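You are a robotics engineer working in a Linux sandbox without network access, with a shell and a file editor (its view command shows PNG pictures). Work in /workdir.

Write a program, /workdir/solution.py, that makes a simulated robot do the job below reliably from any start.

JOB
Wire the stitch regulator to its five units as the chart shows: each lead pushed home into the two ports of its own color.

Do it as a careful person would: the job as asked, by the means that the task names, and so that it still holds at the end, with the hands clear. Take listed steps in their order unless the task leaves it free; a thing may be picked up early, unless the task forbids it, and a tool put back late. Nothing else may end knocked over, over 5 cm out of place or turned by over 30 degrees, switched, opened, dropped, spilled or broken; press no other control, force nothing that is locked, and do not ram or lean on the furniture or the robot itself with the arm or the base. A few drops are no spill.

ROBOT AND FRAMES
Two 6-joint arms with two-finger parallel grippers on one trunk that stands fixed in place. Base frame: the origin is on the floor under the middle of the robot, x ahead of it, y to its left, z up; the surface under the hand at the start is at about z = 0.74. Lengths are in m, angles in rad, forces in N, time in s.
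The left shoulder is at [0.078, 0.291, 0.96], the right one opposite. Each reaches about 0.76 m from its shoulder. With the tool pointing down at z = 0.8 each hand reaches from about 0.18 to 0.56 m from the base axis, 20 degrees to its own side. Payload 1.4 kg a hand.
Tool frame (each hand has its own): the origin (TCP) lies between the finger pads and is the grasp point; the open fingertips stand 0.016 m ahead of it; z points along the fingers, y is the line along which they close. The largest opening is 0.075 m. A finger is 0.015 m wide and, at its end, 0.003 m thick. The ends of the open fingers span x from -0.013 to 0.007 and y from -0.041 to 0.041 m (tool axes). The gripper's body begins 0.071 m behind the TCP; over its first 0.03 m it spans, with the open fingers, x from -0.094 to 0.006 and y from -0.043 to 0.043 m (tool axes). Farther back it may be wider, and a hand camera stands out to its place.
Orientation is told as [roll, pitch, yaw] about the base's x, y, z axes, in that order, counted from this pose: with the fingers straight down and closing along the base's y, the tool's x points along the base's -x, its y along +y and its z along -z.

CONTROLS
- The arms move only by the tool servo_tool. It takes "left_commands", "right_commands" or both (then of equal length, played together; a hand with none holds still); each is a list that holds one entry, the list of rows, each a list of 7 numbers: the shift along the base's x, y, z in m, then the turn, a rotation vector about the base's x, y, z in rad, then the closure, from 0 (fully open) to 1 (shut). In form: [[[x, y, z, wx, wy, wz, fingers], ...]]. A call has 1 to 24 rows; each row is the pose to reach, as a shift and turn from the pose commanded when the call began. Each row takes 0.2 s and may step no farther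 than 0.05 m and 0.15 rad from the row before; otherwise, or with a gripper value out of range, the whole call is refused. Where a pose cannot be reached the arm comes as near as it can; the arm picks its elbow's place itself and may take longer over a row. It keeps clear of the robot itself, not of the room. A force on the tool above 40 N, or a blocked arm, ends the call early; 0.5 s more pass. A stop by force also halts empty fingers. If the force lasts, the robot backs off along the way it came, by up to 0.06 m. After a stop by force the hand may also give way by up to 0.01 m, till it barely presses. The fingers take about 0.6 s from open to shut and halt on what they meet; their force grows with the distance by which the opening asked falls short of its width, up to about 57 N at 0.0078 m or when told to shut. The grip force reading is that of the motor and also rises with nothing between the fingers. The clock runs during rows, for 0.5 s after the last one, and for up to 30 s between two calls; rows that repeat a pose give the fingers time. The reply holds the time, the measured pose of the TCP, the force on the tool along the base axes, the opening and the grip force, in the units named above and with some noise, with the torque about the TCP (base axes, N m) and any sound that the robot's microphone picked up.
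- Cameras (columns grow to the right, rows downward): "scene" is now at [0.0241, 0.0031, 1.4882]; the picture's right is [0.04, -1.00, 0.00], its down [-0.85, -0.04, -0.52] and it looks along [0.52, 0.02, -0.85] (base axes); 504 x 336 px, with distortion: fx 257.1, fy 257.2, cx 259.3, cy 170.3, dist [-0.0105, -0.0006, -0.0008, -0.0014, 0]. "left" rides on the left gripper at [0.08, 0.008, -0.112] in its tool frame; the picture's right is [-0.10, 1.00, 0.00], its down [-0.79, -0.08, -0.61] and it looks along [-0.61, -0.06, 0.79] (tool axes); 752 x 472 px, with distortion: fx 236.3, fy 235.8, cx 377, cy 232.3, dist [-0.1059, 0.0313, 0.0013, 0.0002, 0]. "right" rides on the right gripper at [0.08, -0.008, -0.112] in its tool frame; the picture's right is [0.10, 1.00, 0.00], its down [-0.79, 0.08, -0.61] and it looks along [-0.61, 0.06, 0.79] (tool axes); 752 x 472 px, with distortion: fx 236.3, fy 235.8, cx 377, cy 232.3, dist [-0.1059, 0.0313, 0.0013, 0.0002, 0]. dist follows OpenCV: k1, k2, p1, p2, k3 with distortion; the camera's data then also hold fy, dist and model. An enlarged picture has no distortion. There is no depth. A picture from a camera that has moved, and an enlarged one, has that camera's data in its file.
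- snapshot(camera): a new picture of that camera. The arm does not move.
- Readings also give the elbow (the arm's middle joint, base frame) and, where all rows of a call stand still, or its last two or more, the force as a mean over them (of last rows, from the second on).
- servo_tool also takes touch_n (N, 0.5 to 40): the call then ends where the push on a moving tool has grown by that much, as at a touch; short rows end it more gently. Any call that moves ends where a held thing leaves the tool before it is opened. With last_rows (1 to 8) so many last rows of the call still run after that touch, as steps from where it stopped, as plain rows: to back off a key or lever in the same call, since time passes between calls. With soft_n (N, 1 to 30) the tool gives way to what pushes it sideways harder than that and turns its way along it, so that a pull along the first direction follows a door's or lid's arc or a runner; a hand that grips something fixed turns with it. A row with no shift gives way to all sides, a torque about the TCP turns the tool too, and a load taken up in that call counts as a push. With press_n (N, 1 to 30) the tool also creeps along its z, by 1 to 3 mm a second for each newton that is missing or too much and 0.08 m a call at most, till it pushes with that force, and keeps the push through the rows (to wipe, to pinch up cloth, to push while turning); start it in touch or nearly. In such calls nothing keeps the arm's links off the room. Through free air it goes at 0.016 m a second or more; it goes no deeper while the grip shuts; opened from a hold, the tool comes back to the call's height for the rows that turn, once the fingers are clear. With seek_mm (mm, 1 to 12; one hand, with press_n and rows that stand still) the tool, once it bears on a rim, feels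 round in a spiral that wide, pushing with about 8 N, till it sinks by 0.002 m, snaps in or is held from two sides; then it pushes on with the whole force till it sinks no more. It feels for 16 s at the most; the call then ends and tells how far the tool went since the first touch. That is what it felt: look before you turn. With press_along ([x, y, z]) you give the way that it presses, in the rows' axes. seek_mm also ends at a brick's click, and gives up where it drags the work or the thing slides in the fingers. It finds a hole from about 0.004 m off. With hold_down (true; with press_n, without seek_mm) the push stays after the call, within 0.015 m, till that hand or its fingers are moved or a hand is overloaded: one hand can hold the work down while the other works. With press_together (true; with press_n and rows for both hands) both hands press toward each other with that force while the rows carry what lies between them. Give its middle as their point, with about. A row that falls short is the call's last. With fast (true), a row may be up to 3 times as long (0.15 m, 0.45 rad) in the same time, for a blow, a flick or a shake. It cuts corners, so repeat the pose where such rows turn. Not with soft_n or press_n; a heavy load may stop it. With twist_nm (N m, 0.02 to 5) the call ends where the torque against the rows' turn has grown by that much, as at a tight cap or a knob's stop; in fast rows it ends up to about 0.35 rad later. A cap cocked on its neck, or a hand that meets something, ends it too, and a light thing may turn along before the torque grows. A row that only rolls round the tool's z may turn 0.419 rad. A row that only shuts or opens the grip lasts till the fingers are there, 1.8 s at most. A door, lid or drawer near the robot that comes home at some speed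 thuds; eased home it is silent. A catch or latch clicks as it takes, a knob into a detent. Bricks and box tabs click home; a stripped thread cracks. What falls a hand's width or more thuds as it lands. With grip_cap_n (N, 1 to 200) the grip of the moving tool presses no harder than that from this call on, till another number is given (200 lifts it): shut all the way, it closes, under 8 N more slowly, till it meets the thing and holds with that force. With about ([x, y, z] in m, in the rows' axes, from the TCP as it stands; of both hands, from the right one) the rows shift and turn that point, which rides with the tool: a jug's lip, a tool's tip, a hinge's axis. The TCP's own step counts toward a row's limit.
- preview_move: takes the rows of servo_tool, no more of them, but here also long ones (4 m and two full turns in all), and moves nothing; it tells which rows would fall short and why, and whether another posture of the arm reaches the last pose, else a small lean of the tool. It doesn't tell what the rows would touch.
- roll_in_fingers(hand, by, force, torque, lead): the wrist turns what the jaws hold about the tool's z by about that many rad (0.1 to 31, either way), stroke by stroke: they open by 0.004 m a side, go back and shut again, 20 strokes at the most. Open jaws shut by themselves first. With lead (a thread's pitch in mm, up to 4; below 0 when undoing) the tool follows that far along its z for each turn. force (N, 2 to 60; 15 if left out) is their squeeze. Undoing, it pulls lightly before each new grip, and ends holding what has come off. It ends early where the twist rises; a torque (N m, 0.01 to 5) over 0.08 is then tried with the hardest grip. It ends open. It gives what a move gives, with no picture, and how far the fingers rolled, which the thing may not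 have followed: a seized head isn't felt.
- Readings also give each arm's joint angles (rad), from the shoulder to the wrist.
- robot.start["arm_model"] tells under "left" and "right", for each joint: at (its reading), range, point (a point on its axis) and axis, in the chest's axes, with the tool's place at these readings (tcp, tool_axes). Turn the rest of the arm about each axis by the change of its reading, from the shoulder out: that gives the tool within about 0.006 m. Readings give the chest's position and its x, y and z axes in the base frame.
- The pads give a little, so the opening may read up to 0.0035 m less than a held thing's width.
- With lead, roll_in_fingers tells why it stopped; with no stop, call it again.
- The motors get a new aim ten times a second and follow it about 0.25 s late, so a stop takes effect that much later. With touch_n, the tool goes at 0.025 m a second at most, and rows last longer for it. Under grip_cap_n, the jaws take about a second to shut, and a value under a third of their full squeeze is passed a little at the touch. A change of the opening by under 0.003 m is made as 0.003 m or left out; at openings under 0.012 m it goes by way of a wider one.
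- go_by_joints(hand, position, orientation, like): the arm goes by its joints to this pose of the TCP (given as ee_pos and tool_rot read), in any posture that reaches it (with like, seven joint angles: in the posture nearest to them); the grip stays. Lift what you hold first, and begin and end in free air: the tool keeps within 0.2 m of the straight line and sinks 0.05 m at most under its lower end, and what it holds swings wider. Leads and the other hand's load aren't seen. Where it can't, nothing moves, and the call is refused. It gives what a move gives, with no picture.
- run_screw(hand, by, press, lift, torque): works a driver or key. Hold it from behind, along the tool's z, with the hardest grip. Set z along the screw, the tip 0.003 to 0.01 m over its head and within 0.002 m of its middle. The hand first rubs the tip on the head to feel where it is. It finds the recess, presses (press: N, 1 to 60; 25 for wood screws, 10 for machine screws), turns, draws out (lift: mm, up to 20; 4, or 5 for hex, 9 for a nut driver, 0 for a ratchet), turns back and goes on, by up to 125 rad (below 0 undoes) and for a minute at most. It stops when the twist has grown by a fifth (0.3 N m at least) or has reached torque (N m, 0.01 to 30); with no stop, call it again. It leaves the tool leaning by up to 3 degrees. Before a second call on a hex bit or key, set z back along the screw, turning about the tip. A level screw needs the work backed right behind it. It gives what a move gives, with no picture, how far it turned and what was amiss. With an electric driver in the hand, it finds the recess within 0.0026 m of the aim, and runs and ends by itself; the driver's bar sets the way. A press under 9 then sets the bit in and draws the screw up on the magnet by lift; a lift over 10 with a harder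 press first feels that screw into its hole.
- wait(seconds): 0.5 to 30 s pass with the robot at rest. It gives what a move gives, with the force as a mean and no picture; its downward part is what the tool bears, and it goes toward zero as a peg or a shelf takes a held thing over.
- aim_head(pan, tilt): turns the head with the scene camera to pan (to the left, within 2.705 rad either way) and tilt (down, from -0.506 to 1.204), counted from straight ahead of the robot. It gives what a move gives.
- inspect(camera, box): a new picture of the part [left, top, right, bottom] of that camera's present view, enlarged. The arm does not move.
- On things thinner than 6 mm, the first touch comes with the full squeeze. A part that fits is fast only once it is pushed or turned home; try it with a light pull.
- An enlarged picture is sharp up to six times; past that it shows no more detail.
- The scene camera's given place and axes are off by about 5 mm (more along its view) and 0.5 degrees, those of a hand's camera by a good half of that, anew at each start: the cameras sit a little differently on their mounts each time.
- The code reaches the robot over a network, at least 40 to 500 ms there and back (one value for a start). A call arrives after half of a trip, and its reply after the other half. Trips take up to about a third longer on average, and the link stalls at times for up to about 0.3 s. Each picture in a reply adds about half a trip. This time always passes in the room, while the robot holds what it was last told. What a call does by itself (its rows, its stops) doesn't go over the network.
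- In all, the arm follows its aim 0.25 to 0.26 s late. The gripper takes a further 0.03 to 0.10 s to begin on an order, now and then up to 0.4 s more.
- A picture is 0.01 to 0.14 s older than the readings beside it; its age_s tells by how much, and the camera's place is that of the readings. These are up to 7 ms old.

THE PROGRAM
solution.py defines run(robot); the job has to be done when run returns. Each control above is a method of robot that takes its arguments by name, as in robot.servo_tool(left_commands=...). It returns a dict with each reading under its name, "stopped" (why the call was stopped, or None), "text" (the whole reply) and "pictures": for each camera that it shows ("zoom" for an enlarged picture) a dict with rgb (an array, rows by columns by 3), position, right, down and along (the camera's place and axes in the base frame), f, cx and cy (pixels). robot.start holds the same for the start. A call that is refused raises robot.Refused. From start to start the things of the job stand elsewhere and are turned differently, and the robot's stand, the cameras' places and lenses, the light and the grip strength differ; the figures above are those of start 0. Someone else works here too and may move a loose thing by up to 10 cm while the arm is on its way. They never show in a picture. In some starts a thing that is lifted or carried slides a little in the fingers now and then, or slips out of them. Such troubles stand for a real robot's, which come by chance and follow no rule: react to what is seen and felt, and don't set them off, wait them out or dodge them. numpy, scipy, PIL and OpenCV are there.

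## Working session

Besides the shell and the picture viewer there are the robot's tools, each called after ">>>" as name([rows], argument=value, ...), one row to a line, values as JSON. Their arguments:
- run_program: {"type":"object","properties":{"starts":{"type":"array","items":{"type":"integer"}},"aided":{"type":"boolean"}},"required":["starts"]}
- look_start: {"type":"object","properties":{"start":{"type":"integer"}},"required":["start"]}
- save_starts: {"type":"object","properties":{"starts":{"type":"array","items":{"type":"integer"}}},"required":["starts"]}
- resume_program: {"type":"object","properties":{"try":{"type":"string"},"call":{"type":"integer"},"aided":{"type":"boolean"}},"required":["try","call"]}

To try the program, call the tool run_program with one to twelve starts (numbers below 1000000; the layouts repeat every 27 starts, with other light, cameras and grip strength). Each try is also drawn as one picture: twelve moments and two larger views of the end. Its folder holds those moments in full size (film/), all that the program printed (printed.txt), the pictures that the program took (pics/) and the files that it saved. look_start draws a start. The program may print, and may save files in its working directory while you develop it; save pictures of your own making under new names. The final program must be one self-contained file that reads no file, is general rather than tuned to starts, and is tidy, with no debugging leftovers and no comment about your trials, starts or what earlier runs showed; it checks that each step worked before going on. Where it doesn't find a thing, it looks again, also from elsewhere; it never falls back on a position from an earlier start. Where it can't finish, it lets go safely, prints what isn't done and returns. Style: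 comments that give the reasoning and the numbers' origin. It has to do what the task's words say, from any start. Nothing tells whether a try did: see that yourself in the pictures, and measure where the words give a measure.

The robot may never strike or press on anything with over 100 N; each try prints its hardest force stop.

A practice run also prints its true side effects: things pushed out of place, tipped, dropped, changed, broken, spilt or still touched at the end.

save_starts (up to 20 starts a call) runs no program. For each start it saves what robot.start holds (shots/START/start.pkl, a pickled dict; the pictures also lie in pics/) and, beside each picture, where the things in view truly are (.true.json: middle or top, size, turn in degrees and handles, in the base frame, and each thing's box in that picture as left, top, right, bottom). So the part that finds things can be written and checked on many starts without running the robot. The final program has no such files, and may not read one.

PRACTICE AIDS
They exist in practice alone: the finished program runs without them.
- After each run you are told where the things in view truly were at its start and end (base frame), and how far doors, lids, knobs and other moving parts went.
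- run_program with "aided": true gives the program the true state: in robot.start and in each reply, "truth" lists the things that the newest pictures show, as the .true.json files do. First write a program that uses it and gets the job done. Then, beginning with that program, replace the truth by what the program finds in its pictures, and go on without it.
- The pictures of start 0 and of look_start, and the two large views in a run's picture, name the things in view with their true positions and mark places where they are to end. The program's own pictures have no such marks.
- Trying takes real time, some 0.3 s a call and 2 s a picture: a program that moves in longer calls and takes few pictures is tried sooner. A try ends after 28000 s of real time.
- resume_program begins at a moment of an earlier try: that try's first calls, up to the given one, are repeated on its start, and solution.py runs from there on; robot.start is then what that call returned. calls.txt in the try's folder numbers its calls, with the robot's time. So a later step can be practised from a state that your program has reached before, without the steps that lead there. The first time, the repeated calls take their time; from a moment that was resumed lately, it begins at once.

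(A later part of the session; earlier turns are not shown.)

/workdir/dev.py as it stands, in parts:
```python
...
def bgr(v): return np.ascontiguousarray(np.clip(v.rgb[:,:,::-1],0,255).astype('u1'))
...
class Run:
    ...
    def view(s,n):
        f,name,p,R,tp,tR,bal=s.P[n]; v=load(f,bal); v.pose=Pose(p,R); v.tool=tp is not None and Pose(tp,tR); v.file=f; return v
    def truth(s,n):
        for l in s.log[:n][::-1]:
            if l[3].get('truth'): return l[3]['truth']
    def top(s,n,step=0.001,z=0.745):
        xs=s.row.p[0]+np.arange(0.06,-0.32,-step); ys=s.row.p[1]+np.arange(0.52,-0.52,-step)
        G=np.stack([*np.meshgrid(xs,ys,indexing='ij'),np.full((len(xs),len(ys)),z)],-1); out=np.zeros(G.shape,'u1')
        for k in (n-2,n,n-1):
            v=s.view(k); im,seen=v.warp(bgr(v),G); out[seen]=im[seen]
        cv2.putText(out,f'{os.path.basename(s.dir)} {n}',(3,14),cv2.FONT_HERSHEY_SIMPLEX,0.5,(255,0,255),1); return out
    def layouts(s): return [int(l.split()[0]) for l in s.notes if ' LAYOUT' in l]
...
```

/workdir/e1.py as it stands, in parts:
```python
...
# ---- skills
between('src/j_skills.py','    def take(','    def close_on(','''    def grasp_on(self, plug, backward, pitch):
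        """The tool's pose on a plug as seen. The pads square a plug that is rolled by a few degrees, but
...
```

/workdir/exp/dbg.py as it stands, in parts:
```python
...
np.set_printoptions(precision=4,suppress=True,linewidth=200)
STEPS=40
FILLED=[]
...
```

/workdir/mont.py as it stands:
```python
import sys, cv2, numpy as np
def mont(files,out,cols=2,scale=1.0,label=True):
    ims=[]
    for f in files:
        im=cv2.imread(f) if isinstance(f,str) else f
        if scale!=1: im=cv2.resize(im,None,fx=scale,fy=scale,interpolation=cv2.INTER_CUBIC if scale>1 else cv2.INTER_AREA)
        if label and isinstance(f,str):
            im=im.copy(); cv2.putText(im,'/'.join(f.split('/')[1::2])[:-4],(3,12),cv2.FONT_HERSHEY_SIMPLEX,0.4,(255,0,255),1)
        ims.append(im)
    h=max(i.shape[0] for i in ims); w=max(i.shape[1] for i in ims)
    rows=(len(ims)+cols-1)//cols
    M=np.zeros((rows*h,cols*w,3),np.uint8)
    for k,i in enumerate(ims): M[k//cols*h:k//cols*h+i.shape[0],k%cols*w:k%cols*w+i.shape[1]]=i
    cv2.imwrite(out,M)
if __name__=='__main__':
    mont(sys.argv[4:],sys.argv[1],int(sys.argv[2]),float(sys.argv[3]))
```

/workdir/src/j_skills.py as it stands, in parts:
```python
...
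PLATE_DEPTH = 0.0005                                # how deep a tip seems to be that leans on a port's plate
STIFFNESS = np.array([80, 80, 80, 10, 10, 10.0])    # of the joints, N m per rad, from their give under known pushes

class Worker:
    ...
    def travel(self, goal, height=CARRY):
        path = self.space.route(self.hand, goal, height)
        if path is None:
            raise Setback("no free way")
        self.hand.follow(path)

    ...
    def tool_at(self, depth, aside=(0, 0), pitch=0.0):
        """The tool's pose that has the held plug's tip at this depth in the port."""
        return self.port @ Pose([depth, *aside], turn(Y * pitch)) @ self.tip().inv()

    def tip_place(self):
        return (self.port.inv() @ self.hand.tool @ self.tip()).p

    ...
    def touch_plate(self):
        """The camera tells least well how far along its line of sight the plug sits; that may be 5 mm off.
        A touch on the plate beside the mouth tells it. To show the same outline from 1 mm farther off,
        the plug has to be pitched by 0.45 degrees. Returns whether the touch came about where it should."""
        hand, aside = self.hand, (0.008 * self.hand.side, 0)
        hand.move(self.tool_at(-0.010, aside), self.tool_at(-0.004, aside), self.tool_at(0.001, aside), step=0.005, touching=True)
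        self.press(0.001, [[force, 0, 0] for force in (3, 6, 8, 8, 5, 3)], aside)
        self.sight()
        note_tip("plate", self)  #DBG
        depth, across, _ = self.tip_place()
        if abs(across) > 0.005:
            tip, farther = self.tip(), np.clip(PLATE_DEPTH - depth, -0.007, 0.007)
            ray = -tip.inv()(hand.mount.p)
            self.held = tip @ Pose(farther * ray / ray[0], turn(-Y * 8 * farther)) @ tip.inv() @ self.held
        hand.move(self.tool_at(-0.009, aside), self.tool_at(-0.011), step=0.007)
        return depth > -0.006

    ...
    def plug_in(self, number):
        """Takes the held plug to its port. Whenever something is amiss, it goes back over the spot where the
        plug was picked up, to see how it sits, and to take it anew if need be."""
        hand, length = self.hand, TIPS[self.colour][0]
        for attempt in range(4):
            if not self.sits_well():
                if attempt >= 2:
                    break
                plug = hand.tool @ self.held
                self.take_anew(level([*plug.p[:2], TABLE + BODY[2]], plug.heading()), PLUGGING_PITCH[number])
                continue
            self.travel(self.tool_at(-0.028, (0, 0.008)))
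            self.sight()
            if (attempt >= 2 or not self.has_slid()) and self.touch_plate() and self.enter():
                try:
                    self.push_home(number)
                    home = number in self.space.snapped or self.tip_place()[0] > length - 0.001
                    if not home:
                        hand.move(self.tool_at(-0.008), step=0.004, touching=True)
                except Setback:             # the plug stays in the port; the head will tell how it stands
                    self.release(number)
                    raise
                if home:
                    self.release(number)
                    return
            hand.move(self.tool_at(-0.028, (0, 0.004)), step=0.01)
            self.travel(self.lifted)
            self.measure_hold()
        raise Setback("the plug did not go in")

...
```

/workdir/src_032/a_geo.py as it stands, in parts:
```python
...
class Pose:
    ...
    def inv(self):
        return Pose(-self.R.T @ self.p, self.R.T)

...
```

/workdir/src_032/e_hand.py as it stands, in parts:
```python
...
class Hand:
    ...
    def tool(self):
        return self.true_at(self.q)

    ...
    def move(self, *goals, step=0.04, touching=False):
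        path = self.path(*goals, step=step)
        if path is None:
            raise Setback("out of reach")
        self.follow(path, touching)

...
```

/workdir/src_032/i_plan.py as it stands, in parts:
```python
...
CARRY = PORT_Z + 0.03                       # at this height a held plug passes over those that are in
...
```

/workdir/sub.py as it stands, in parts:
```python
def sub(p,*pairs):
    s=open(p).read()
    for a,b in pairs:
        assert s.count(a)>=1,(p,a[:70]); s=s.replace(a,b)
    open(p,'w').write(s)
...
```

View /workdir/o.png

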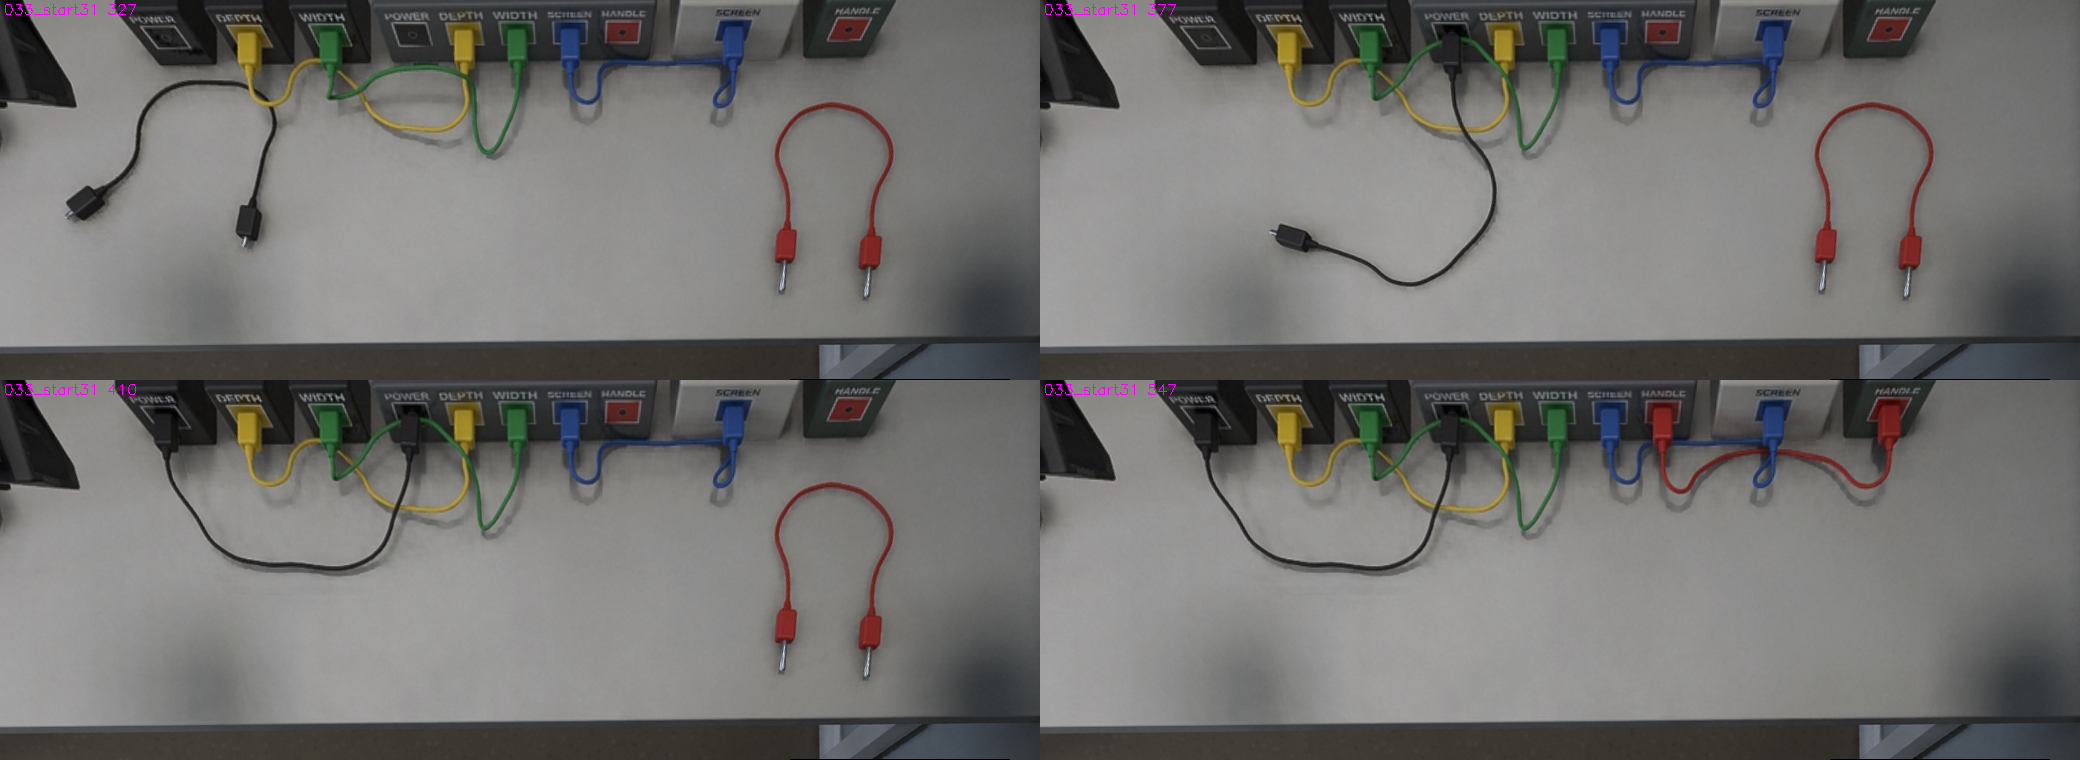

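```bash
cd /workdir && cat dev.py; cat > an42.py <<'EOF'
import sys
from dev import *
ims=[]
for name in sys.argv[1:]:
    R=Run(name); L=R.layouts()
    im=R.top(L[-1],0.001); ims.append(im[:230,90:1000])
while len(ims)%2: ims.append(ims[0]*0)
cv2.imwrite('o.png',np.vstack([np.hstack(ims[i:i+2]) for i in range(0,len(ims),2)]))
EOF
python3 an42.py 033_start{28,29,30,32,33,34,35,36,37,39,40} 032_start13
```

```text
import glob, json, pickle, os
for _f in sorted(glob.glob('/workdir/src/[a-y]_*.py')): exec(compile(open(_f).read(),_f,'exec'))
np.set_printoptions(precision=4,suppress=True,linewidth=200)
def loadpic(f):
    d=json.load(open(f[:-4]+'.json')); d['rgb']=cv2.imread(f)[:,:,::-1].copy(); return d
def load(f,bal=None): return View(loadpic(f),bal)
def piclog(run):
    L=pickle.load(open(f'runs/{run}/log.pkl','rb')); fs=[f for f in sorted(glob.glob(f'runs/{run}/pics/*.png'),key=lambda f:int(os.path.basename(f).split('_')[0])) if not os.path.basename(f).startswith('000')]
    return list(zip(fs,[l for l in L if l[1] in ('snapshot','inspect')]))
def draw_plug(v,plug,colour,im=None,k=1):
    im=bgr(v) if im is None else im
    pts=body_outline(plug.inv()(v.pose.p))[0]
    for u in v.project(plug(pts)): cv2.circle(im,tuple(int(round(a)) for a in u),0,(255,0,255),-1)
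    for C in (tip_corners(colour),boot_corners()):
        cv2.polylines(im,[np.int32(cv2.convexHull(np.float32(v.project(plug(C))))*16)],True,(255,255,0),1,cv2.LINE_AA,4)
    return im
def crop(im,c,w,h=None,k=1):
    h=h or w; return cv2.resize(cv2.getRectSubPix(im,(w,h),(float(int(c[0]))+0.5,float(int(c[1]))+0.5)),None,fx=k,fy=k,interpolation=cv2.INTER_CUBIC)
from mont import mont
def bgr(v): return np.ascontiguousarray(np.clip(v.rgb[:,:,::-1],0,255).astype('u1'))
def fmt(P): return f"{(P.p*1e3).round(1)} {np.degrees(Rotation.from_matrix(P.R).as_euler('xyz')).round(1)}"
def d6(d): return f"{(d[:3]*1e3).round(1)} {np.degrees(d[3:]).round(1)}"
class Run:
    def __init__(s,name):
        s.dir='/workdir/runs/'+name; s.log,P,s.moves=pickle.load(open(s.dir+'/log.pkl','rb'))
        fs=[f for f in sorted(glob.glob(s.dir+'/pics/*.png'),key=lambda f:int(os.path.basename(f).split('_')[0])) if not os.path.basename(f).startswith('000_')]
        fs=fs[len(fs)-len(P):] if len(fs)>len(P) else fs
        s.P={p[0]:(f,)+p[1:] for p,f in zip(P,fs)}; s.notes=open(s.dir+'/notes.txt').read().split('\n')
        w=[l for l in s.notes if ' row [' in l]
        if w:
            a=np.array(w[0].split('row')[1].replace('[',' ').replace(']',' ').split(),float); s.row=level(a[:3]/1e3,np.radians(a[5]))
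    def view(s,n):
        f,name,p,R,tp,tR,bal=s.P[n]; v=load(f,bal); v.pose=Pose(p,R); v.tool=tp is not None and Pose(tp,tR); v.file=f; return v
    def truth(s,n):
        for l in s.log[:n][::-1]:
            if l[3].get('truth'): return l[3]['truth']
    def top(s,n,step=0.001,z=0.745):
        xs=s.row.p[0]+np.arange(0.06,-0.32,-step); ys=s.row.p[1]+np.arange(0.52,-0.52,-step)
        G=np.stack([*np.meshgrid(xs,ys,indexing='ij'),np.full((len(xs),len(ys)),z)],-1); out=np.zeros(G.shape,'u1')
        for k in (n-2,n,n-1):
            v=s.view(k); im,seen=v.warp(bgr(v),G); out[seen]=im[seen]
        cv2.putText(out,f'{os.path.basename(s.dir)} {n}',(3,14),cv2.FONT_HERSHEY_SIMPLEX,0.5,(255,0,255),1); return out
    def layouts(s): return [int(l.split()[0]) for l in s.notes if ' LAYOUT' in l]
def scatter(x,y,c=None,xl=None,yl=None,title='',size=(220,130),grid=10):
    im=np.full((size[1],size[0],3),255,'u1'); x=np.array(x,float); y=np.array(y,float)
    xl=xl or ((x.min(),x.max()+1e-9) if len(x) else (0,1)); yl=yl or (y.min(),y.max()+1e-9)
    f=lambda a,b:(int((a-xl[0])/(xl[1]-xl[0])*(size[0]-1)),int((yl[1]-b)/(yl[1]-yl[0])*(size[1]-1)))
    for g in np.arange(np.ceil(yl[0]/grid)*grid,yl[1],grid): cv2.line(im,f(xl[0],g),f(xl[1],g),(120,)*3 if abs(g)<1e-9 else (220,)*3)
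    for i in range(len(x)): cv2.circle(im,f(x[i],y[i]),1,c[i] if c else (0,0,0),-1)
    cv2.putText(im,title,(2,10),cv2.FONT_HERSHEY_SIMPLEX,0.35,(0,100,0),1); cv2.rectangle(im,(0,0),(size[0]-1,size[1]-1),(0,0,0)); return im
```

View /workdir/o.png

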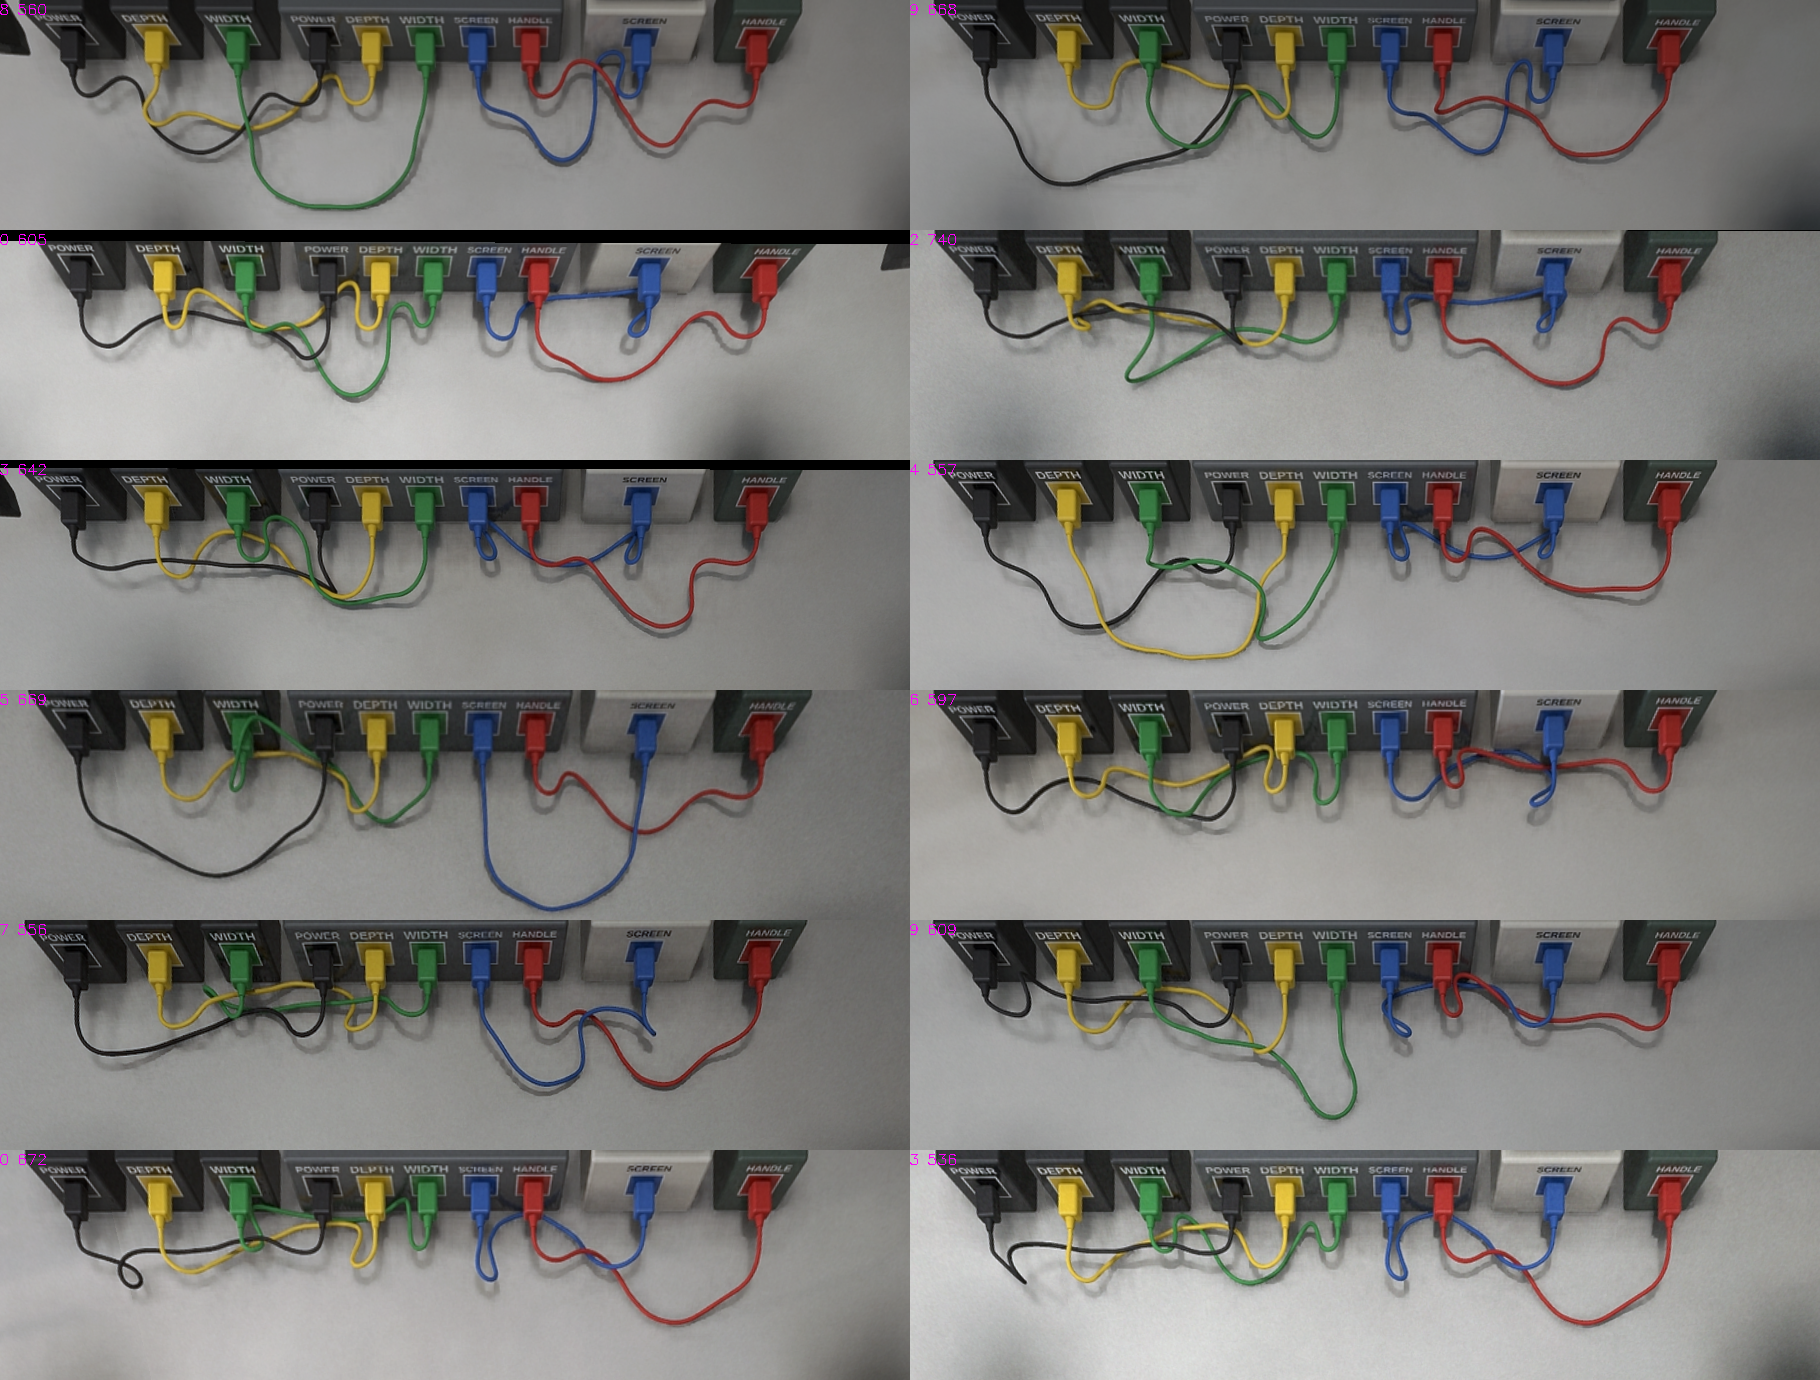

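```bash
cd /workdir && cat > an43.py <<'EOF'
import re,sys,glob,numpy as np
TL=dict(black=10,yellow=13,green=13,blue=9,red=30)
def arrs(l): return [np.array(a.split(),float) for a in re.findall(r'\[([^\]]*)\]',l)]
F={};S={};G={}
for f in sys.argv[1:]:
    last=None; seen=set()
    for l in open(f'runs/{f}/notes.txt'):
        if ' STEP' in l: colour=l.split()[4]; port=l.split()[-1]
        if ' push ' in l: prev,last=last,arrs(l)[0][0]
        if 'released' in l: F.setdefault(colour,[]).append(last-TL[colour]); G.setdefault(colour,[]).append(max(prev,last)-TL[colour])
        if 'SEATED' in l:
            for n,a,b in re.findall(r'(\d):(-?[\d.]+)/([\d.]+)',l):
                if n not in seen: seen.add(n); S.setdefault(int(n),[]).append((float(a),float(b)))
for c in F: print(c,' '.join('%.1f'%v for v in sorted(F[c]))); print('   max2',' '.join('%.1f'%v for v in sorted(G[c])[:5]))
for n in sorted(S): print(n,' '.join('%.1f/%.1f'%v for v in sorted(S[n])))
EOF
python3 an43.py $(cd runs; ls -d 033_*); for s in 28 29 30 32 33 34 35 36 37 39 40; do echo == $s; python3 brief.py 033_start$s | grep -E '\*\*|TIP|<|P P P|f f' | cut -c1-190; done
```

```text
blue 0.4 0.4 0.4 0.5 0.5 0.5 0.5 0.5 0.6 0.6 0.6 0.6 0.6 0.6 0.6 0.7 1.1 1.8 1.9 2.0 2.1 3.0 3.9 4.3
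   max2 0.4 0.4 0.5 0.5 0.5
red 0.3 0.3 0.4 0.4 0.6 0.7 0.7 0.7 0.7 0.7 0.8 0.9 0.9 0.9 0.9 1.3 1.4 1.4 1.5 1.7 1.7 2.0 2.1 3.2
   max2 0.4 0.4 0.5 0.5 0.6
yellow -0.1 0.4 0.4 0.5 0.5 0.5 0.5 0.5 0.6 0.6 0.6 0.6 0.6 0.6 0.6 0.7 0.7 0.7 0.7 0.9 0.9 1.0 1.2 1.4
   max2 -0.1 0.4 0.5 0.5 0.5
black -3.7 -0.7 -0.2 -0.1 -0.1 -0.1 0.0 0.0 0.0 0.1 0.2 0.3 0.4 0.4 0.5 0.5 0.6 0.6 0.7 0.9 0.9 1.1 1.4 2.1 2.4
   max2 -3.4 -0.7 -0.2 -0.1 -0.1
green 0.5 0.5 0.5 0.5 0.5 0.5 0.5 0.5 0.5 0.6 0.6 0.6 0.6 0.6 0.6 0.6 0.6 0.6 0.6 0.7 1.0 1.3 1.9 2.2
   max2 0.5 0.5 0.5 0.5 0.5
0 -1.9/0.9 -1.6/0.8 -1.4/1.0 -1.3/0.7 -1.3/0.8 -1.3/1.0 -1.1/0.8 -1.1/0.9 -1.1/1.0 -0.8/1.1 -0.6/1.0 -0.4/1.0
1 -0.2/0.7 -0.1/0.9 0.2/0.7 0.2/0.8 0.2/0.8 0.3/0.6 0.4/0.5 0.4/0.5 0.5/0.8 0.6/0.7 1.1/0.7 1.2/0.8
2 -1.6/0.7 -1.2/1.0 -1.2/1.1 -1.0/0.8 -0.9/1.0 -0.8/1.1 -0.7/0.9 -0.7/1.1 -0.3/1.0 -0.3/1.1 -0.2/1.1 -0.1/1.0
3 -1.6/0.8 -1.2/0.9 -1.2/1.1 -1.1/0.7 -1.1/0.8 -1.1/1.0 -1.0/0.8 -1.0/0.9 -0.9/0.8 -0.8/0.8 0.2/0.9 2.3/0.7
4 0.1/0.8 0.1/0.9 0.2/0.7 0.3/0.7 0.4/0.5 0.4/0.7 0.4/1.0 0.6/0.7 0.7/0.7 0.8/0.7 1.0/0.8 1.5/0.7
5 -1.1/1.0 -1.0/0.7 -1.0/0.8 -1.0/0.9 -0.9/0.9 -0.9/1.0 -0.8/1.0 -0.7/0.9 -0.6/0.9 -0.5/1.0 -0.5/1.0 -0.3/1.0
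6 -0.8/0.6 -0.8/0.8 -0.8/0.9 -0.7/0.8 -0.6/0.5 -0.6/0.7 -0.6/0.9 -0.5/0.7 -0.4/0.7 -0.3/0.8 -0.3/1.0 -0.1/0.7
7 -0.7/1.0 -0.7/1.0 -0.6/0.8 -0.6/0.9 -0.5/0.8 -0.4/0.7 -0.3/0.6 -0.3/0.9 -0.3/1.0 -0.2/0.8 -0.1/0.8 -0.0/1.0
8 -0.6/1.0 -0.4/0.8 -0.4/1.0 -0.4/1.0 -0.3/1.0 -0.3/1.0 -0.3/1.0 -0.3/1.0 -0.2/1.0 0.3/1.0 0.7/0.6 0.9/0.8
9 -0.3/0.8 -0.1/1.0 -0.0/1.0 0.3/0.8 0.3/1.0 0.3/1.0 0.4/0.8 0.4/0.8 0.4/1.0 0.5/0.8 0.6/0.7 0.7/0.8
== 28
158 2.1 right red (-180,-241 123) A 35 ->  7 g t1.6 f P P P P! P   [200] red(-103,-332 220) 
281 4.0 right yellow (-79,127 201) B 42 -> (-91,57 270) **  no free way   [286]  
481 2.0 left green (-168,-34 217) A 20 -> (-151,-11 252) 2 g g t2.2 f f P P! P   [527] gre(-223,39 274) 
== 29
34 3.1 right blue (-181,-53 157) A 20 -> (-181,-53 118) 6 g g g g **  the fingers do not hold the plug alone   [77] blu(-199,-45 154) blu(-82,-181 244) 
126 3.1 right blue (-201,-50 169) A -12 -> (-201,-50 127) 6 g g g **  the fingers do not hold the plug alone   [153] blu(-225,-40 142) 
153 2.2 right blue (-225,-40 142) A 35 ->  6 g t2. f f P! P   [193]  
260 2.4 left yellow (-100,72 297) A 35 ->  4 g **  the fingers do not hold the plug alone   [274]  
274 4.0 left yellow (-102,68 298) A 35 ->  4 g **  the fingers do not hold the plug alone   [288]  
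288 5.7 left yellow (-104,67 297) A 35 ->  4 g **  the fingers do not hold the plug alone   [302]  
302 7.1 left yellow (-104,67 298) A 35 ->  4 g **  the fingers do not hold the plug alone   [316]  
456 4.2 left red (-144,-228 178) B 25 -> (-186,-123 90) **  no free way   [461]  
535 1.3 right red (-78,-316 279) A 35 ->  9 g t1.3 f P P P! P   [574]  
== 30
239 3.5 left blue (-153,-133 192) B 42 -> (-114,-26 75) **  no free way   [244]  
370 1.7 right red (-124,-358 238) A 20 -> (-100,-345 268) 9 g g t0.6 f P P P P! P   [417] red(-209,-158 174) 
561 3.0 left black (-198,144 216) A 20 -> (-198,144 252) 3 g g t3.1 f f P! P   [605]  
== 32
126 2.1 right blue (-116,-203 262) A -12 -> (-134,-174 311) 8 g g g g **  the plug did not go in   [162] blu(-169,-161 261) 
162 4.1 left blue (-169,-161 261) A 25 -> (-80,-190 315) <servo_tool stopped in row 1 (left hand): the force on the tool passed its limit at 40 N (the readings are from> g **  stopped in row
516 2.8 left black (-189,294 117) A 3 -> (-189,294 88) 0 g g g g **  the plug did not go in   [552] bla(-192,258 118) yel(-160,285 152) 
552 3.0 left black (-192,258 118) A 3 -> (-199,247 89) 0 g g g g **  the plug did not go in   [588] bla(-197,223 128) yel(-169,277 153) 
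== 33
77 1.9 left black (-166,275 143) A -25 -> (-166,275 107) 0 g g g g **  the plug did not go in   [114] bla(-180,291 127) 
207 3.0 left yellow (-185,92 215) A -12 -> (-155,92 251) 4 g g t-5.8 f f P P! P   [252]  
277 3.6 right blue (-60,-124 155) A -25 -> (-120,-68 116) 6 g g g g t1.6 f f P! P   [336] gre(-178,-188 195) 
371 3.2 right blue (-106,-207 280) A 3 -> (-136,-237 300) 8 g <servo_tool stopped in row 8 (right hand): the held thing left the tool; the commanded pose is now the measured> **  stopped in 
390 3.1 right blue (-138,-231 294) A 20 -> (-168,-261 310) 8 g g g g t11.3 f P P P P P P! P   [455]  
513 1.7 right red (-112,-363 265) A 20 -> (-139,-351 289) 9 g g t1.2 f P P P! P   [558]  
558 1.9 left green (-90,0 73) A 20 -> (-120,30 55) 2 g g t1.3 f f P P! P   [603] gre(-179,-60 214) 
== 34
189 2.4 right blue (-90,-246 273) A 20 -> (-125,-226 295) 8 g g g t-3.7 f f P P! P   [242] blu(-24,-57 196) 
371 2.6 left yellow (-157,-87 210) A 20 -> (-157,-57 360) 1 g g g g **  the fingers do not hold the plug alone   [414] yel(-191,116 137) yel(-120,-64 321) 
414 1.3 left yellow (-120,-64 321) A 35 ->  1 g t-0.1 f f P! P   [452] yel(-192,143 248) 
== 35
183 2.7 left green (-114,94 220) A 3 -> (-110,100 325) 5 g g g t-1.4 f f f f f f t-0. f f f f f f **  the plug did not go in   [297] gre(-94,93 317) 
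333 3.7 left blue (-212,-134 211) B 15 -> (-154,5 90) **  no free way   [338]  
503 2.8 left yellow (-197,65 217) A 20 -> (-178,58 253) 4 g g g **  the fingers do not hold the plug alone   [530] yel(-210,35 228) 
616 1.9 left black (-246,362 139) A -25 -> (-216,362 104) 0 g **  the fingers do not hold the plug alone   [631] bla(-232,362 131) bla(-21,-321 182) 
== 36
34 1.3 right red (-115,-159 109) A 35 ->  7 g g g **  the plug did not go in   [65] blu(-154,-78 153) red(-134,-150 126) red(-131,-335 191) 
65 1.3 right red (-134,-150 126) A 35 ->  7 g t2. f P P P P! P   [107] red(-136,-334 203) 
236 2.2 left yellow (-80,277 107) A 20 -> (-120,266 80) 1 g g t4.7 f f P! P   [279]  
== 37
34 1.1 left green (-156,-66 228) A 35 ->  2 g t2.3 f f P P! P   [85] gre(-107,65 209) 
295 1.7 right red (-119,-384 236) A -12 -> (-140,-350 267) 9 g g **  the fingers do not hold the plug alone   [314] red(-165,-365 237) 
314 1.8 right red (-165,-365 237) A -12 -> (-162,-340 268) 9 g g t-5.8 f P <blocked> P P P P P! P   [369]  
== 39
130 1.4 left green (-222,-186 230) A 35 ->  2 g t1.5 f f P! P   [168] yel(-182,146 174) gre(-194,72 206) 
336 2.8 right red (-137,-236 121) A 20 -> (-107,-266 91) 7 g g t1.2 f P P P P! P   [385] red(-144,-337 209) 
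401 2.0 right red (-90,-295 278) A 35 ->  9 g t1.8 f f P P! P   [444]  
460 2.8 left yellow (-116,353 119) A 20 -> (-86,383 89) 1 g g t-0.5 f f f f f f t-0.3 f P! P   [538] yel(-202,146 161) 
538 0.0 left black (-16,335 360) A 35 ->  0 g P P P   [560]  
== 40
80 1.4 left black (-84,312 111) A 20 -> (-84,312 83) 0 g g g g **  the plug did not go in   [116] bla(-106,275 108) 
116 1.7 left black (-106,275 108) A 20 -> (-103,305 81) 0 g g g g **  the fingers do not hold the plug alone   [149] bla(-131,253 123) 
410 1.6 right red (-161,-391 234) A 3 -> (-161,-391 266) 9 g g t1.4 f P P P! P   [456]  
456 4.1 right yellow (-173,154 197) B 25 -> (-175,36 270) **  no free way   [461]  
477 2.7 left yellow (-111,350 122) A 20 -> (-81,380 91) 1 g g t1.5 f f P! P   [520] yel(-186,148 168) 
```

```bash
cd /workdir && cp -r src src_033 && cat > ed.py <<'EOF'
from sub import *
p='src/j_skills.py'
sub(p,("""        hand.move(self.tool_at(-0.010, aside), self.tool_at(-0.004, aside), self.tool_at(0.001, aside), step=0.005, touching=True)
""","""        hand.move(self.tool_at(-0.009, (aside[0], OVER_PORT)), self.tool_at(-0.009, aside), step=0.012, touching=True)
        hand.move(self.tool_at(-0.004, aside), self.tool_at(0.001, aside), step=0.005, touching=True)
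"""),
("""STIFFNESS = np""","""# Another lead may arch before a port and be pinched there. A plug that comes down close to the plate
# from this height gets it under its body instead.
OVER_PORT = 0.033
STIFFNESS = np"""),
("self.travel(self.tool_at(-0.028, (0, 0.008)))","self.travel(self.tool_at(-0.028, (0, OVER_PORT)), CARRY + 0.01)"),
("""                    home = number in self.space.snapped or self.tip_place()[0] > length - 0.001
""","""                    home = self.tip_place()[0] > length - (0.0018 if number in self.space.snapped else 0.0008)
"""),
("""                    if not home:
""","""                    if not home:
                        self.space.snapped.discard(number)
"""))
EOF
python3 ed.py && sed -i 's/^FILLED=.*/FILLED=[1,2,4,5,6,8]/; s/^STEPS=40/STEPS=2/' exp/dbg.py && ./b.sh exp/dbg.py && grep -n -A3 '^32[0-9]' runs/033_start31/calls.txt | cut -c1-120 | head -12
```

```text
320:320 495.3 s servo_tool
321:321 496.7 s servo_tool
322:322 498.0 s servo_tool
323:323 499.6 s servo_tool
324:324 503.7 s servo_tool
325:325 503.9 s inspect
326:326 504.8 s inspect
327:327 505.7 s inspect
328:328 508.3 s go_by_joints
329:329 513.6 s servo_tool
330-330 513.8 s inspect
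331-331 515.7 s servo_tool
```

>>> resume_program(try="033_start31", call=324, aided=true)

```text
start 31: the program ran to its end; ended at 631 s after 90 calls; force stops 0; side effects: none; picture: runs/034_start31/film.png
truly, at the start (base frame, m): black lead middle [0.489, 0.351, 0.743]; black plug middle [0.399, 0.405, 0.747], turned 79.0 degrees; black plug middle [0.384, 0.322, 0.747], turned 79.0 degrees; yellow lead middle [0.523, 0.144, 0.744]; yellow plug middle [0.481, 0.143, 0.747], turned 73.0 degrees; yellow plug middle [0.457, 0.063, 0.747], turned 73.0 degrees; green lead middle [0.479, 0.055, 0.743]; green plug middle [0.366, 0.079, 0.747], turned 115.0 degrees; green plug middle [0.402, 0.004, 0.747], turned 115.0 degrees; blue lead middle [0.499, -0.112, 0.743]; blue plug middle [0.415, -0.081, 0.747], turned 80.0 degrees; blue plug middle [0.401, -0.164, 0.747], turned 80.0 degrees; red lead middle [0.446, -0.263, 0.743]; red plug middle [0.344, -0.211, 0.747], turned 85.0 degrees; red plug middle [0.337, -0.295, 0.747], turned 85.0 degrees
truly, at the end (base frame, m): black lead middle [0.448, 0.265, 0.763]; black plug middle [0.53, 0.15, 0.782], turned -90.0 degrees; black plug middle [0.53, 0.385, 0.782], turned -90.0 degrees; yellow lead middle [0.497, 0.205, 0.764]; yellow plug middle [0.531, 0.305, 0.782], turned -90.0 degrees; yellow plug middle [0.531, 0.1, 0.782], turned -90.0 degrees; green lead middle [0.492, 0.125, 0.77]; green plug middle [0.532, 0.05, 0.782], turned -90.0 degrees; green plug middle [0.531, 0.228, 0.782], turned -90.0 degrees; blue lead middle [0.516, -0.092, 0.761]; blue plug middle [0.529, 0.0, 0.782], turned -90.0 degrees; blue plug middle [0.53, -0.155, 0.782], turned -90.0 degrees; red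 lead middle [0.446, -0.263, 0.743]; red plug middle [0.344, -0.211, 0.747], turned 85.0 degrees; red plug middle [0.337, -0.295, 0.747], turned 85.0 degrees
Not done: the red lead is not home in the regulator; the red lead is not home in its unit.
calls 90 clock 628.6
```

```bash
cd /workdir; grep -vE 'see |sight|fingers' runs/034_start31/notes.txt | cut -c1-170 | head -40; python3 an42.py 034_start31 033_start31
```

```text
6 row [544.2  53.  782. ] [0.  0.  0.8]
9 LAYOUT t=508 bla:(-139,433 127)1.6(-161,272 170)1.6 red:(-198,-347 175)1.9(-190,-262 174)1.9 yel>bla yel>bla gre>yel gre>yel
9 SEATED 1:0.4/0.6 2:-0.5/0.9 4:0.6/0.7 5:-0.7/0.8 6:-0.4/0.7 8:-0.1/0.8
9 STEP 2.7 left black (-139,433 127) A 20 -> (-139,433 95) 3
25   grasp miss [-0.2  4.3 -0.1] [-0.8 -1.   1.7]
26   width 0.017 held [-5.5 -0.  15.1] [180.  -18.2 180. ] seen [-5.5 -4.4 15.1] [ 177.6  -18.2 -179.7]
30   grasp miss [-0.2  0.9 -2. ] [ 0.9 -0.6  1.9]
31   width 0.017 held [-6.3 -0.  16.1] [180.  -34.7 180. ] seen [-6.3 -0.9 16.1] [-179.9  -34.7  179.9]
33   hold [ 0.2 -0.1  1. ] [ 0.7 -0.5  0. ] 0.98 0.017
36   slid? [ 0.  -0.3 -0.6] [-0. -0.  0.] 0.82 0.017
40   plate [1.5 3.5 0.6] [-0.5 -0.3 -0.7] [-1.1  0.2  1.3]  true [2. 1. 1.] -89.0 90
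42   at 4 [-5.5  2.7  0.2] [0.3 0.2 0.4] [-2.6  1.6  0.7]  true [-3.  0.  2.] -88.0 90
43   in [-0.9 -0.2 -2.7] [ 0.   0.6 -0.5] [-2.   0.8  0.4]  true [ 1. -3. -1.] -89.0 89
45   feel 0 [ 4.  -0.6 -0.2] [-0.  -0.3 -0.1] [-1.2 -0.8 -0.2]  true [ 5. -3.  0.] -89.0 90
47   push 19 [10.8 -0.5 -0.1] [-0.1 -1.1 -0.1] [-3.7  1.2  1.4] snap true [12. -3.  0.] -89.0 91
48   straight [ 9.4 -1.1 -1.6] [-0.3 -0.3 -0.4] [-1.9  0.7 -1.9]  true [12. -3.  0.] -89.0 90
50   push 24 [10.9 -0.5 -0.1] [-0.2 -0.2 -0.3] [-4.7  2.6 -1.9]  true [12. -3.  0.] -89.0 90
53   released true [12. -3.  0.] -89.0 90
57 LAYOUT t=581 bla:(-176,266 70)1.7 red:(-198,-347 175)1.9(-190,-262 174)1.9 bla>yel gre>yel gre>yel bla>gre
57 SEATED 1:0.7/0.6 2:-0.6/0.9 3:-1.1/0.7 4:-1.2/0.6 5:-0.6/0.8 6:-0.5/0.6 8:-0.1/0.8
57 STEP 0.7 left black (-176,266 70) A 35 ->  0
64   grasp miss [-0.8  0.7 -1. ] [ 0.  -0.5  1.7]
65   width 0.017 held [-6.2 -0.  17.3] [180.  -33.7 180. ] seen [-6.2 -0.5 17.3] [179.2 -33.7 179.2]
67   hold [-1.6 -0.2  1.2] [-0.3  0.4 -0.1] 1.0 0.017
70   slid? [-0.   0.2 -0.2] [-0.  0.  0.] 0.97 0.017
74   plate [1.6 9.6 2.8] [-0.3 -0.8  0.3] [-4.2  0.3  1.7]  true [6. 6. 3.] -90.0 90
76   at 4 [-5.5 -0.2 -0.1] [-0.3  0.   0.1] [-3.6 -0.6  0.4]  true [ 0. -5.  1.] -90.0 90
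77   in [-0.2  1.3 -1.4] [0.1 0.6 0.3] [-6.  -0.6  4.2]  true [ 5. -3.  0.] -90.0 89
79   feel 0 [ 4.9 -0.1 -0.2] [ 0.2 -0.3 -0.1] [-5.6 -0.7  0.9]  true [ 9. -3.  0.] -90.0 90
81   push 19 [11.  -0.2 -0.2] [-0.  -0.1 -0.2] [-0.5  0.2 -2.7] snap true [15. -3.  0.] -90.0 90
83   push 24 [11.  -0.2 -0.3] [ 0.2 -0.2 -0. ] [-6.3 -1.4  3.6]  true [15. -3.  0.] -90.0 90
86   released true [15. -3.  0.] -90.0 90
90 LAYOUT t=629 red:(-198,-347 175)1.9(-190,-262 174)1.9 bla>yel gre>yel gre>yel bla>gre
90 SEATED 0:-1.2/0.8 1:0.6/0.6 2:-0.6/0.9 3:-1.1/0.9 4:-1.4/0.6 5:-0.7/0.8 6:-0.3/0.7 8:0.1/0.8
```

View /workdir/o.png

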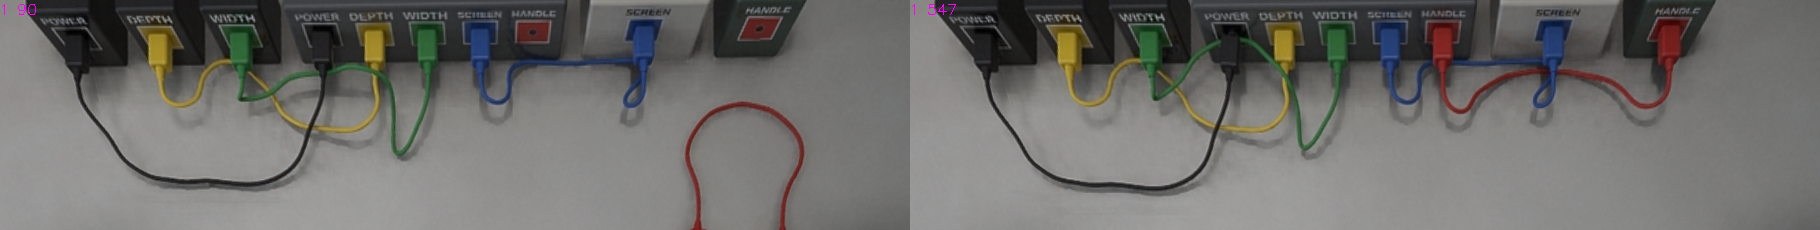

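```bash
cd /workdir && for a in "40 80 149" "32 516 588" "33 77 114" "32 126 162" "36 34 65" "29 34 77" "35 183 215"; do set -- $a; echo "== $a"; awk -v a=$2 -v b=$3 '$1>=a && $1<=b' runs/033_start$1/notes.txt | grep -E 'STEP|hold |width' | sed -E 's/seen.*//' | cut -c1-110; done
```

```text
== 40 80 149
80 STEP 1.4 left black (-84,312 111) A 20 -> (-84,312 83) 0
88   width 0.0169 held [-3.5 -0.  14.7] [180. -20. 180.] 
93   width 0.0173 held [-5.6 -0.  17.8] [180.  -34.6 180. ] 
95   hold [-11.7  -0.5   1.3] [-1.4  1.5  0.3] 1.0 0.0173
100   width 0.0173 held [-3.5 -0.  14.7] [180.  -35.6 180. ] 
102   hold [-11.4  -0.5   0.3] [-1.5 -0.9  0.4] 0.96 0.0173
107   width 0.0173 held [-4.1 -0.  16. ] [180.  -35.4 180. ] 
109   hold [-15.2  -0.7   0.4] [-1.3 -2.3  0.9] 0.95 0.0173
116 STEP 1.7 left black (-106,275 108) A 20 -> (-103,305 81) 0
124   width 0.0171 held [-2.6 -0.  13.1] [180.  -20.3 180. ] 
129   width 0.0173 held [-5.4 -0.  17.4] [180.  -34.8 180. ] 
131   hold [-11.8  -0.4   1.5] [-0.7 -0.7  0.3] 0.99 0.0171
136   width 0.0173 held [-5.2 -0.  16. ] [180. -35. 180.] 
138   hold [  8.7  -1.6 -10.2] [-1.3 -0.2  0.4] 0.72 0.0173
143   width 0.0 held [-5.1 -0.  18.1] [180.  -35.1 180. ] 
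143 SETBACK the fingers do not hold the plug alone
149 STEP 2.8 left black (-131,253 123) A -12 -> (-116,294 92) 0
== 32 516 588
516 STEP 2.8 left black (-189,294 117) A 3 -> (-189,294 88) 0
524   width 0.0171 held [-4.  -0.  13.2] [180.   -3.2 180. ] 
529   width 0.0169 held [-2.4  0.  17.4] [180.  -35.4 180. ] 
531   hold [-8.  -0.4  0.8] [-0.6 -0.1  0.3] 0.98 0.0169
536   width 0.0173 held [-5.  -0.  17.4] [180.  -35.3 180. ] 
538   hold [-12.   -0.2   1.8] [ 0.8 -1.5  0.1] 0.93 0.0173
543   width 0.0169 held [-4.7  0.  17.5] [180.  -34.7 180. ] 
545   hold [-13.2  -0.3   2. ] [-0.1  1.   0.2] 0.95 0.0169
552 STEP 3.0 left black (-192,258 118) A 3 -> (-199,247 89) 0
560   width 0.0169 held [-3.1 -0.  11.6] [180.   -1.7 180. ] 
565   width 0.0171 held [-5.3  0.  18.3] [180.  -35.1 180. ] 
567   hold [-7.6 -0.2  4.4] [ -0.1 -11.3   0.1] 0.99 0.0169
572   width 0.0171 held [-5.2  0.  17.7] [180.  -35.1 180. ] 
574   hold [-10.    0.1   1.7] [ 0.1 -1.6  0.1] 0.91 0.0171
579   width 0.0173 held [-5.2  0.  16.6] [180.  -35.1 180. ] 
581   hold [-8.7 -0.5  0.9] [-0.3 -2.   0.2] 0.88 0.0171
588 STEP 3.9 left black (-197,223 128) B -12 -> (-80,280 60) 
== 33 77 114
77 STEP 1.9 left black (-166,275 143) A -25 -> (-166,275 107) 0
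86   width 0.0171 held [-4.1 -0.  11.9] [180.   26.9 180. ] 
91   width 0.0173 held [-5.2  0.  18. ] [180.  -34.7 180. ] 
93   hold [ 5.4 -0.4  1.4] [-0.9 -2.1 -0. ] 0.95 0.0173
98   width 0.0169 held [-5.4 -0.  17.1] [180.  -34.7 180. ] 
100   hold [5.1 0.  3.4] [-0.1  2.4  0. ] 1.0 0.0169
105   width 0.0169 held [-6.1 -0.  16.9] [180.  -34.7 180. ] 
107   hold [3.6 1.  4.7] [-0.6  2.8  0.1] 0.89 0.0169
114 STEP 1.9 left black (-180,291 127) A 3 -> (-180,291 95) 0
== 32 126 162
126 STEP 2.1 right blue (-116,-203 262) A -12 -> (-134,-174 311) 8
134   width 0.0169 held [-3.5  0.  12.1] [180.  12. 180.] 
139   width 0.0169 held [-4.5 -0.  18.4] [180.  -38.1 180. ] 
141   hold [-10.1   0.3   7.9] [-0.  -7.  -0.1] 1.0 0.0169
146   width 0.0171 held [-4.3 -0.  19. ] [180.  -37.8 180. ] 
148   hold [-8.2  0.3  7.5] [ 1.1 -4.6 -0.1] 1.0 0.0171
153   width 0.0171 held [-3.8 -0.  19.3] [180.  -37.7 180. ] 
155   hold [-7.4  0.2  8.1] [ 1.  -5.7 -0.1] 1.0 0.0171
162 STEP 4.1 left blue (-169,-161 261) A 25 -> (-80,-190 315) 
== 36 34 65
34 STEP 1.3 right red (-115,-159 109) A 35 ->  7
42   width 0.0172 held [-5.9 -0.  17.4] [180.  -34.5 180. ] 
44   hold [ 8.1  0.5 -7. ] [-0.1 20.5  0. ] 0.91 0.0172
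49   width 0.0172 held [-6.5 -0.  16.5] [180.  -35.2 180. ] 
51   hold [12.7  0.6 -7.1] [ 0.6 19.1 -0.1] 0.92 0.0172
56   width 0.0172 held [-5.4 -0.  15.8] [180.  -35.4 180. ] 
58   hold [ 8.1  0.6 -7. ] [ 0.1 19.4 -0. ] 0.91 0.0172
65 STEP 1.3 right red (-134,-150 126) A 35 ->  7
== 29 34 77
34 STEP 3.1 right blue (-181,-53 157) A 20 -> (-181,-53 118) 6
52   width 0.0172 held [-4.5 -0.  15.4] [180.  -18.6 180. ] 
57   width 0.0172 held [-5.4  0.  16.9] [180.  -34.9 180. ] 
59   hold [9.9 0.7 0.3] [ 0.  -4.4  0.1] 1.0 0.0172
64   width 0.0175 held [-4.9 -0.  17.5] [180.  -34.9 180. ] 
66   hold [1.4 1.1 6. ] [-1.   4.   0.1] 0.64 0.0175
71   width 0.0117 held [-4.7 -0.  17. ] [180.  -35.4 180. ] 
71 SETBACK the fingers do not hold the plug alone
77 STEP 3.8 right blue (-82,-181 244) B 3 -> (-80,-288 300) 
== 35 183 215
183 STEP 2.7 left green (-114,94 220) A 3 -> (-110,100 325) 5
192   width 0.017 held [-4.4  0.  13.8] [180.  -6. 180.] 
197   width 0.0173 held [-7.7  0.  18.3] [180.  -34.6 180. ] 
199   hold [ 9.7 -0.3 -0.3] [-0.6  3.4  0.1] 1.0 0.0173
204   width 0.0171 held [-3.9 -0.  18.5] [180.  -35.4 180. ] 
206   hold [-0.3 -0.2  6.6] [ 0.3 -7.2 -0. ] 0.73 0.0171
212   hold [-0.2 -0.1 -0. ] [ 0.1 -0.  -0. ] 0.69 0.0171
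```

```bash
cd /workdir && cat > an44.py <<'EOF'
import sys
from dev import *
ims=[]
for a in sys.argv[1:]:
    name,n=a.split(':'); R=Run(name); n=int(n); v=R.view(n); im=bgr(v)
    T=[t for t in R.truth(n) if 'plug' in t['name']]; t=min(T,key=lambda t:np.linalg.norm(v.tool.p-t['centre']))
    print(a,t['name'],t['yaw'],t['tilt'],(v.tool.inv()(t['centre'])*1e3).round())
    ims.append(cv2.resize(im,None,fx=0.7,fy=0.7))
while len(ims)%3: ims.append(ims[0]*0)
cv2.imwrite('o.png',np.vstack([np.hstack(ims[i:i+3]) for i in range(0,len(ims),3)]))
EOF
python3 an44.py 033_start36:44 033_start36:51 033_start36:75 033_start32:141 033_start33:100 033_start35:206
```

```text
033_start36:44 red plug 20.0 89 [-12.   4.  20.]
033_start36:51 red plug 20.0 90 [-16.   4.  22.]
033_start36:75 red plug 34.0 91 [-10.   4.  20.]
033_start32:141 blue plug -139.0 99 [-6.  8. 12.]
033_start33:100 black plug -162.0 90 [-14.  -0.  24.]
033_start35:206 green plug -126.0 68 [-11.  -2.  15.]
```

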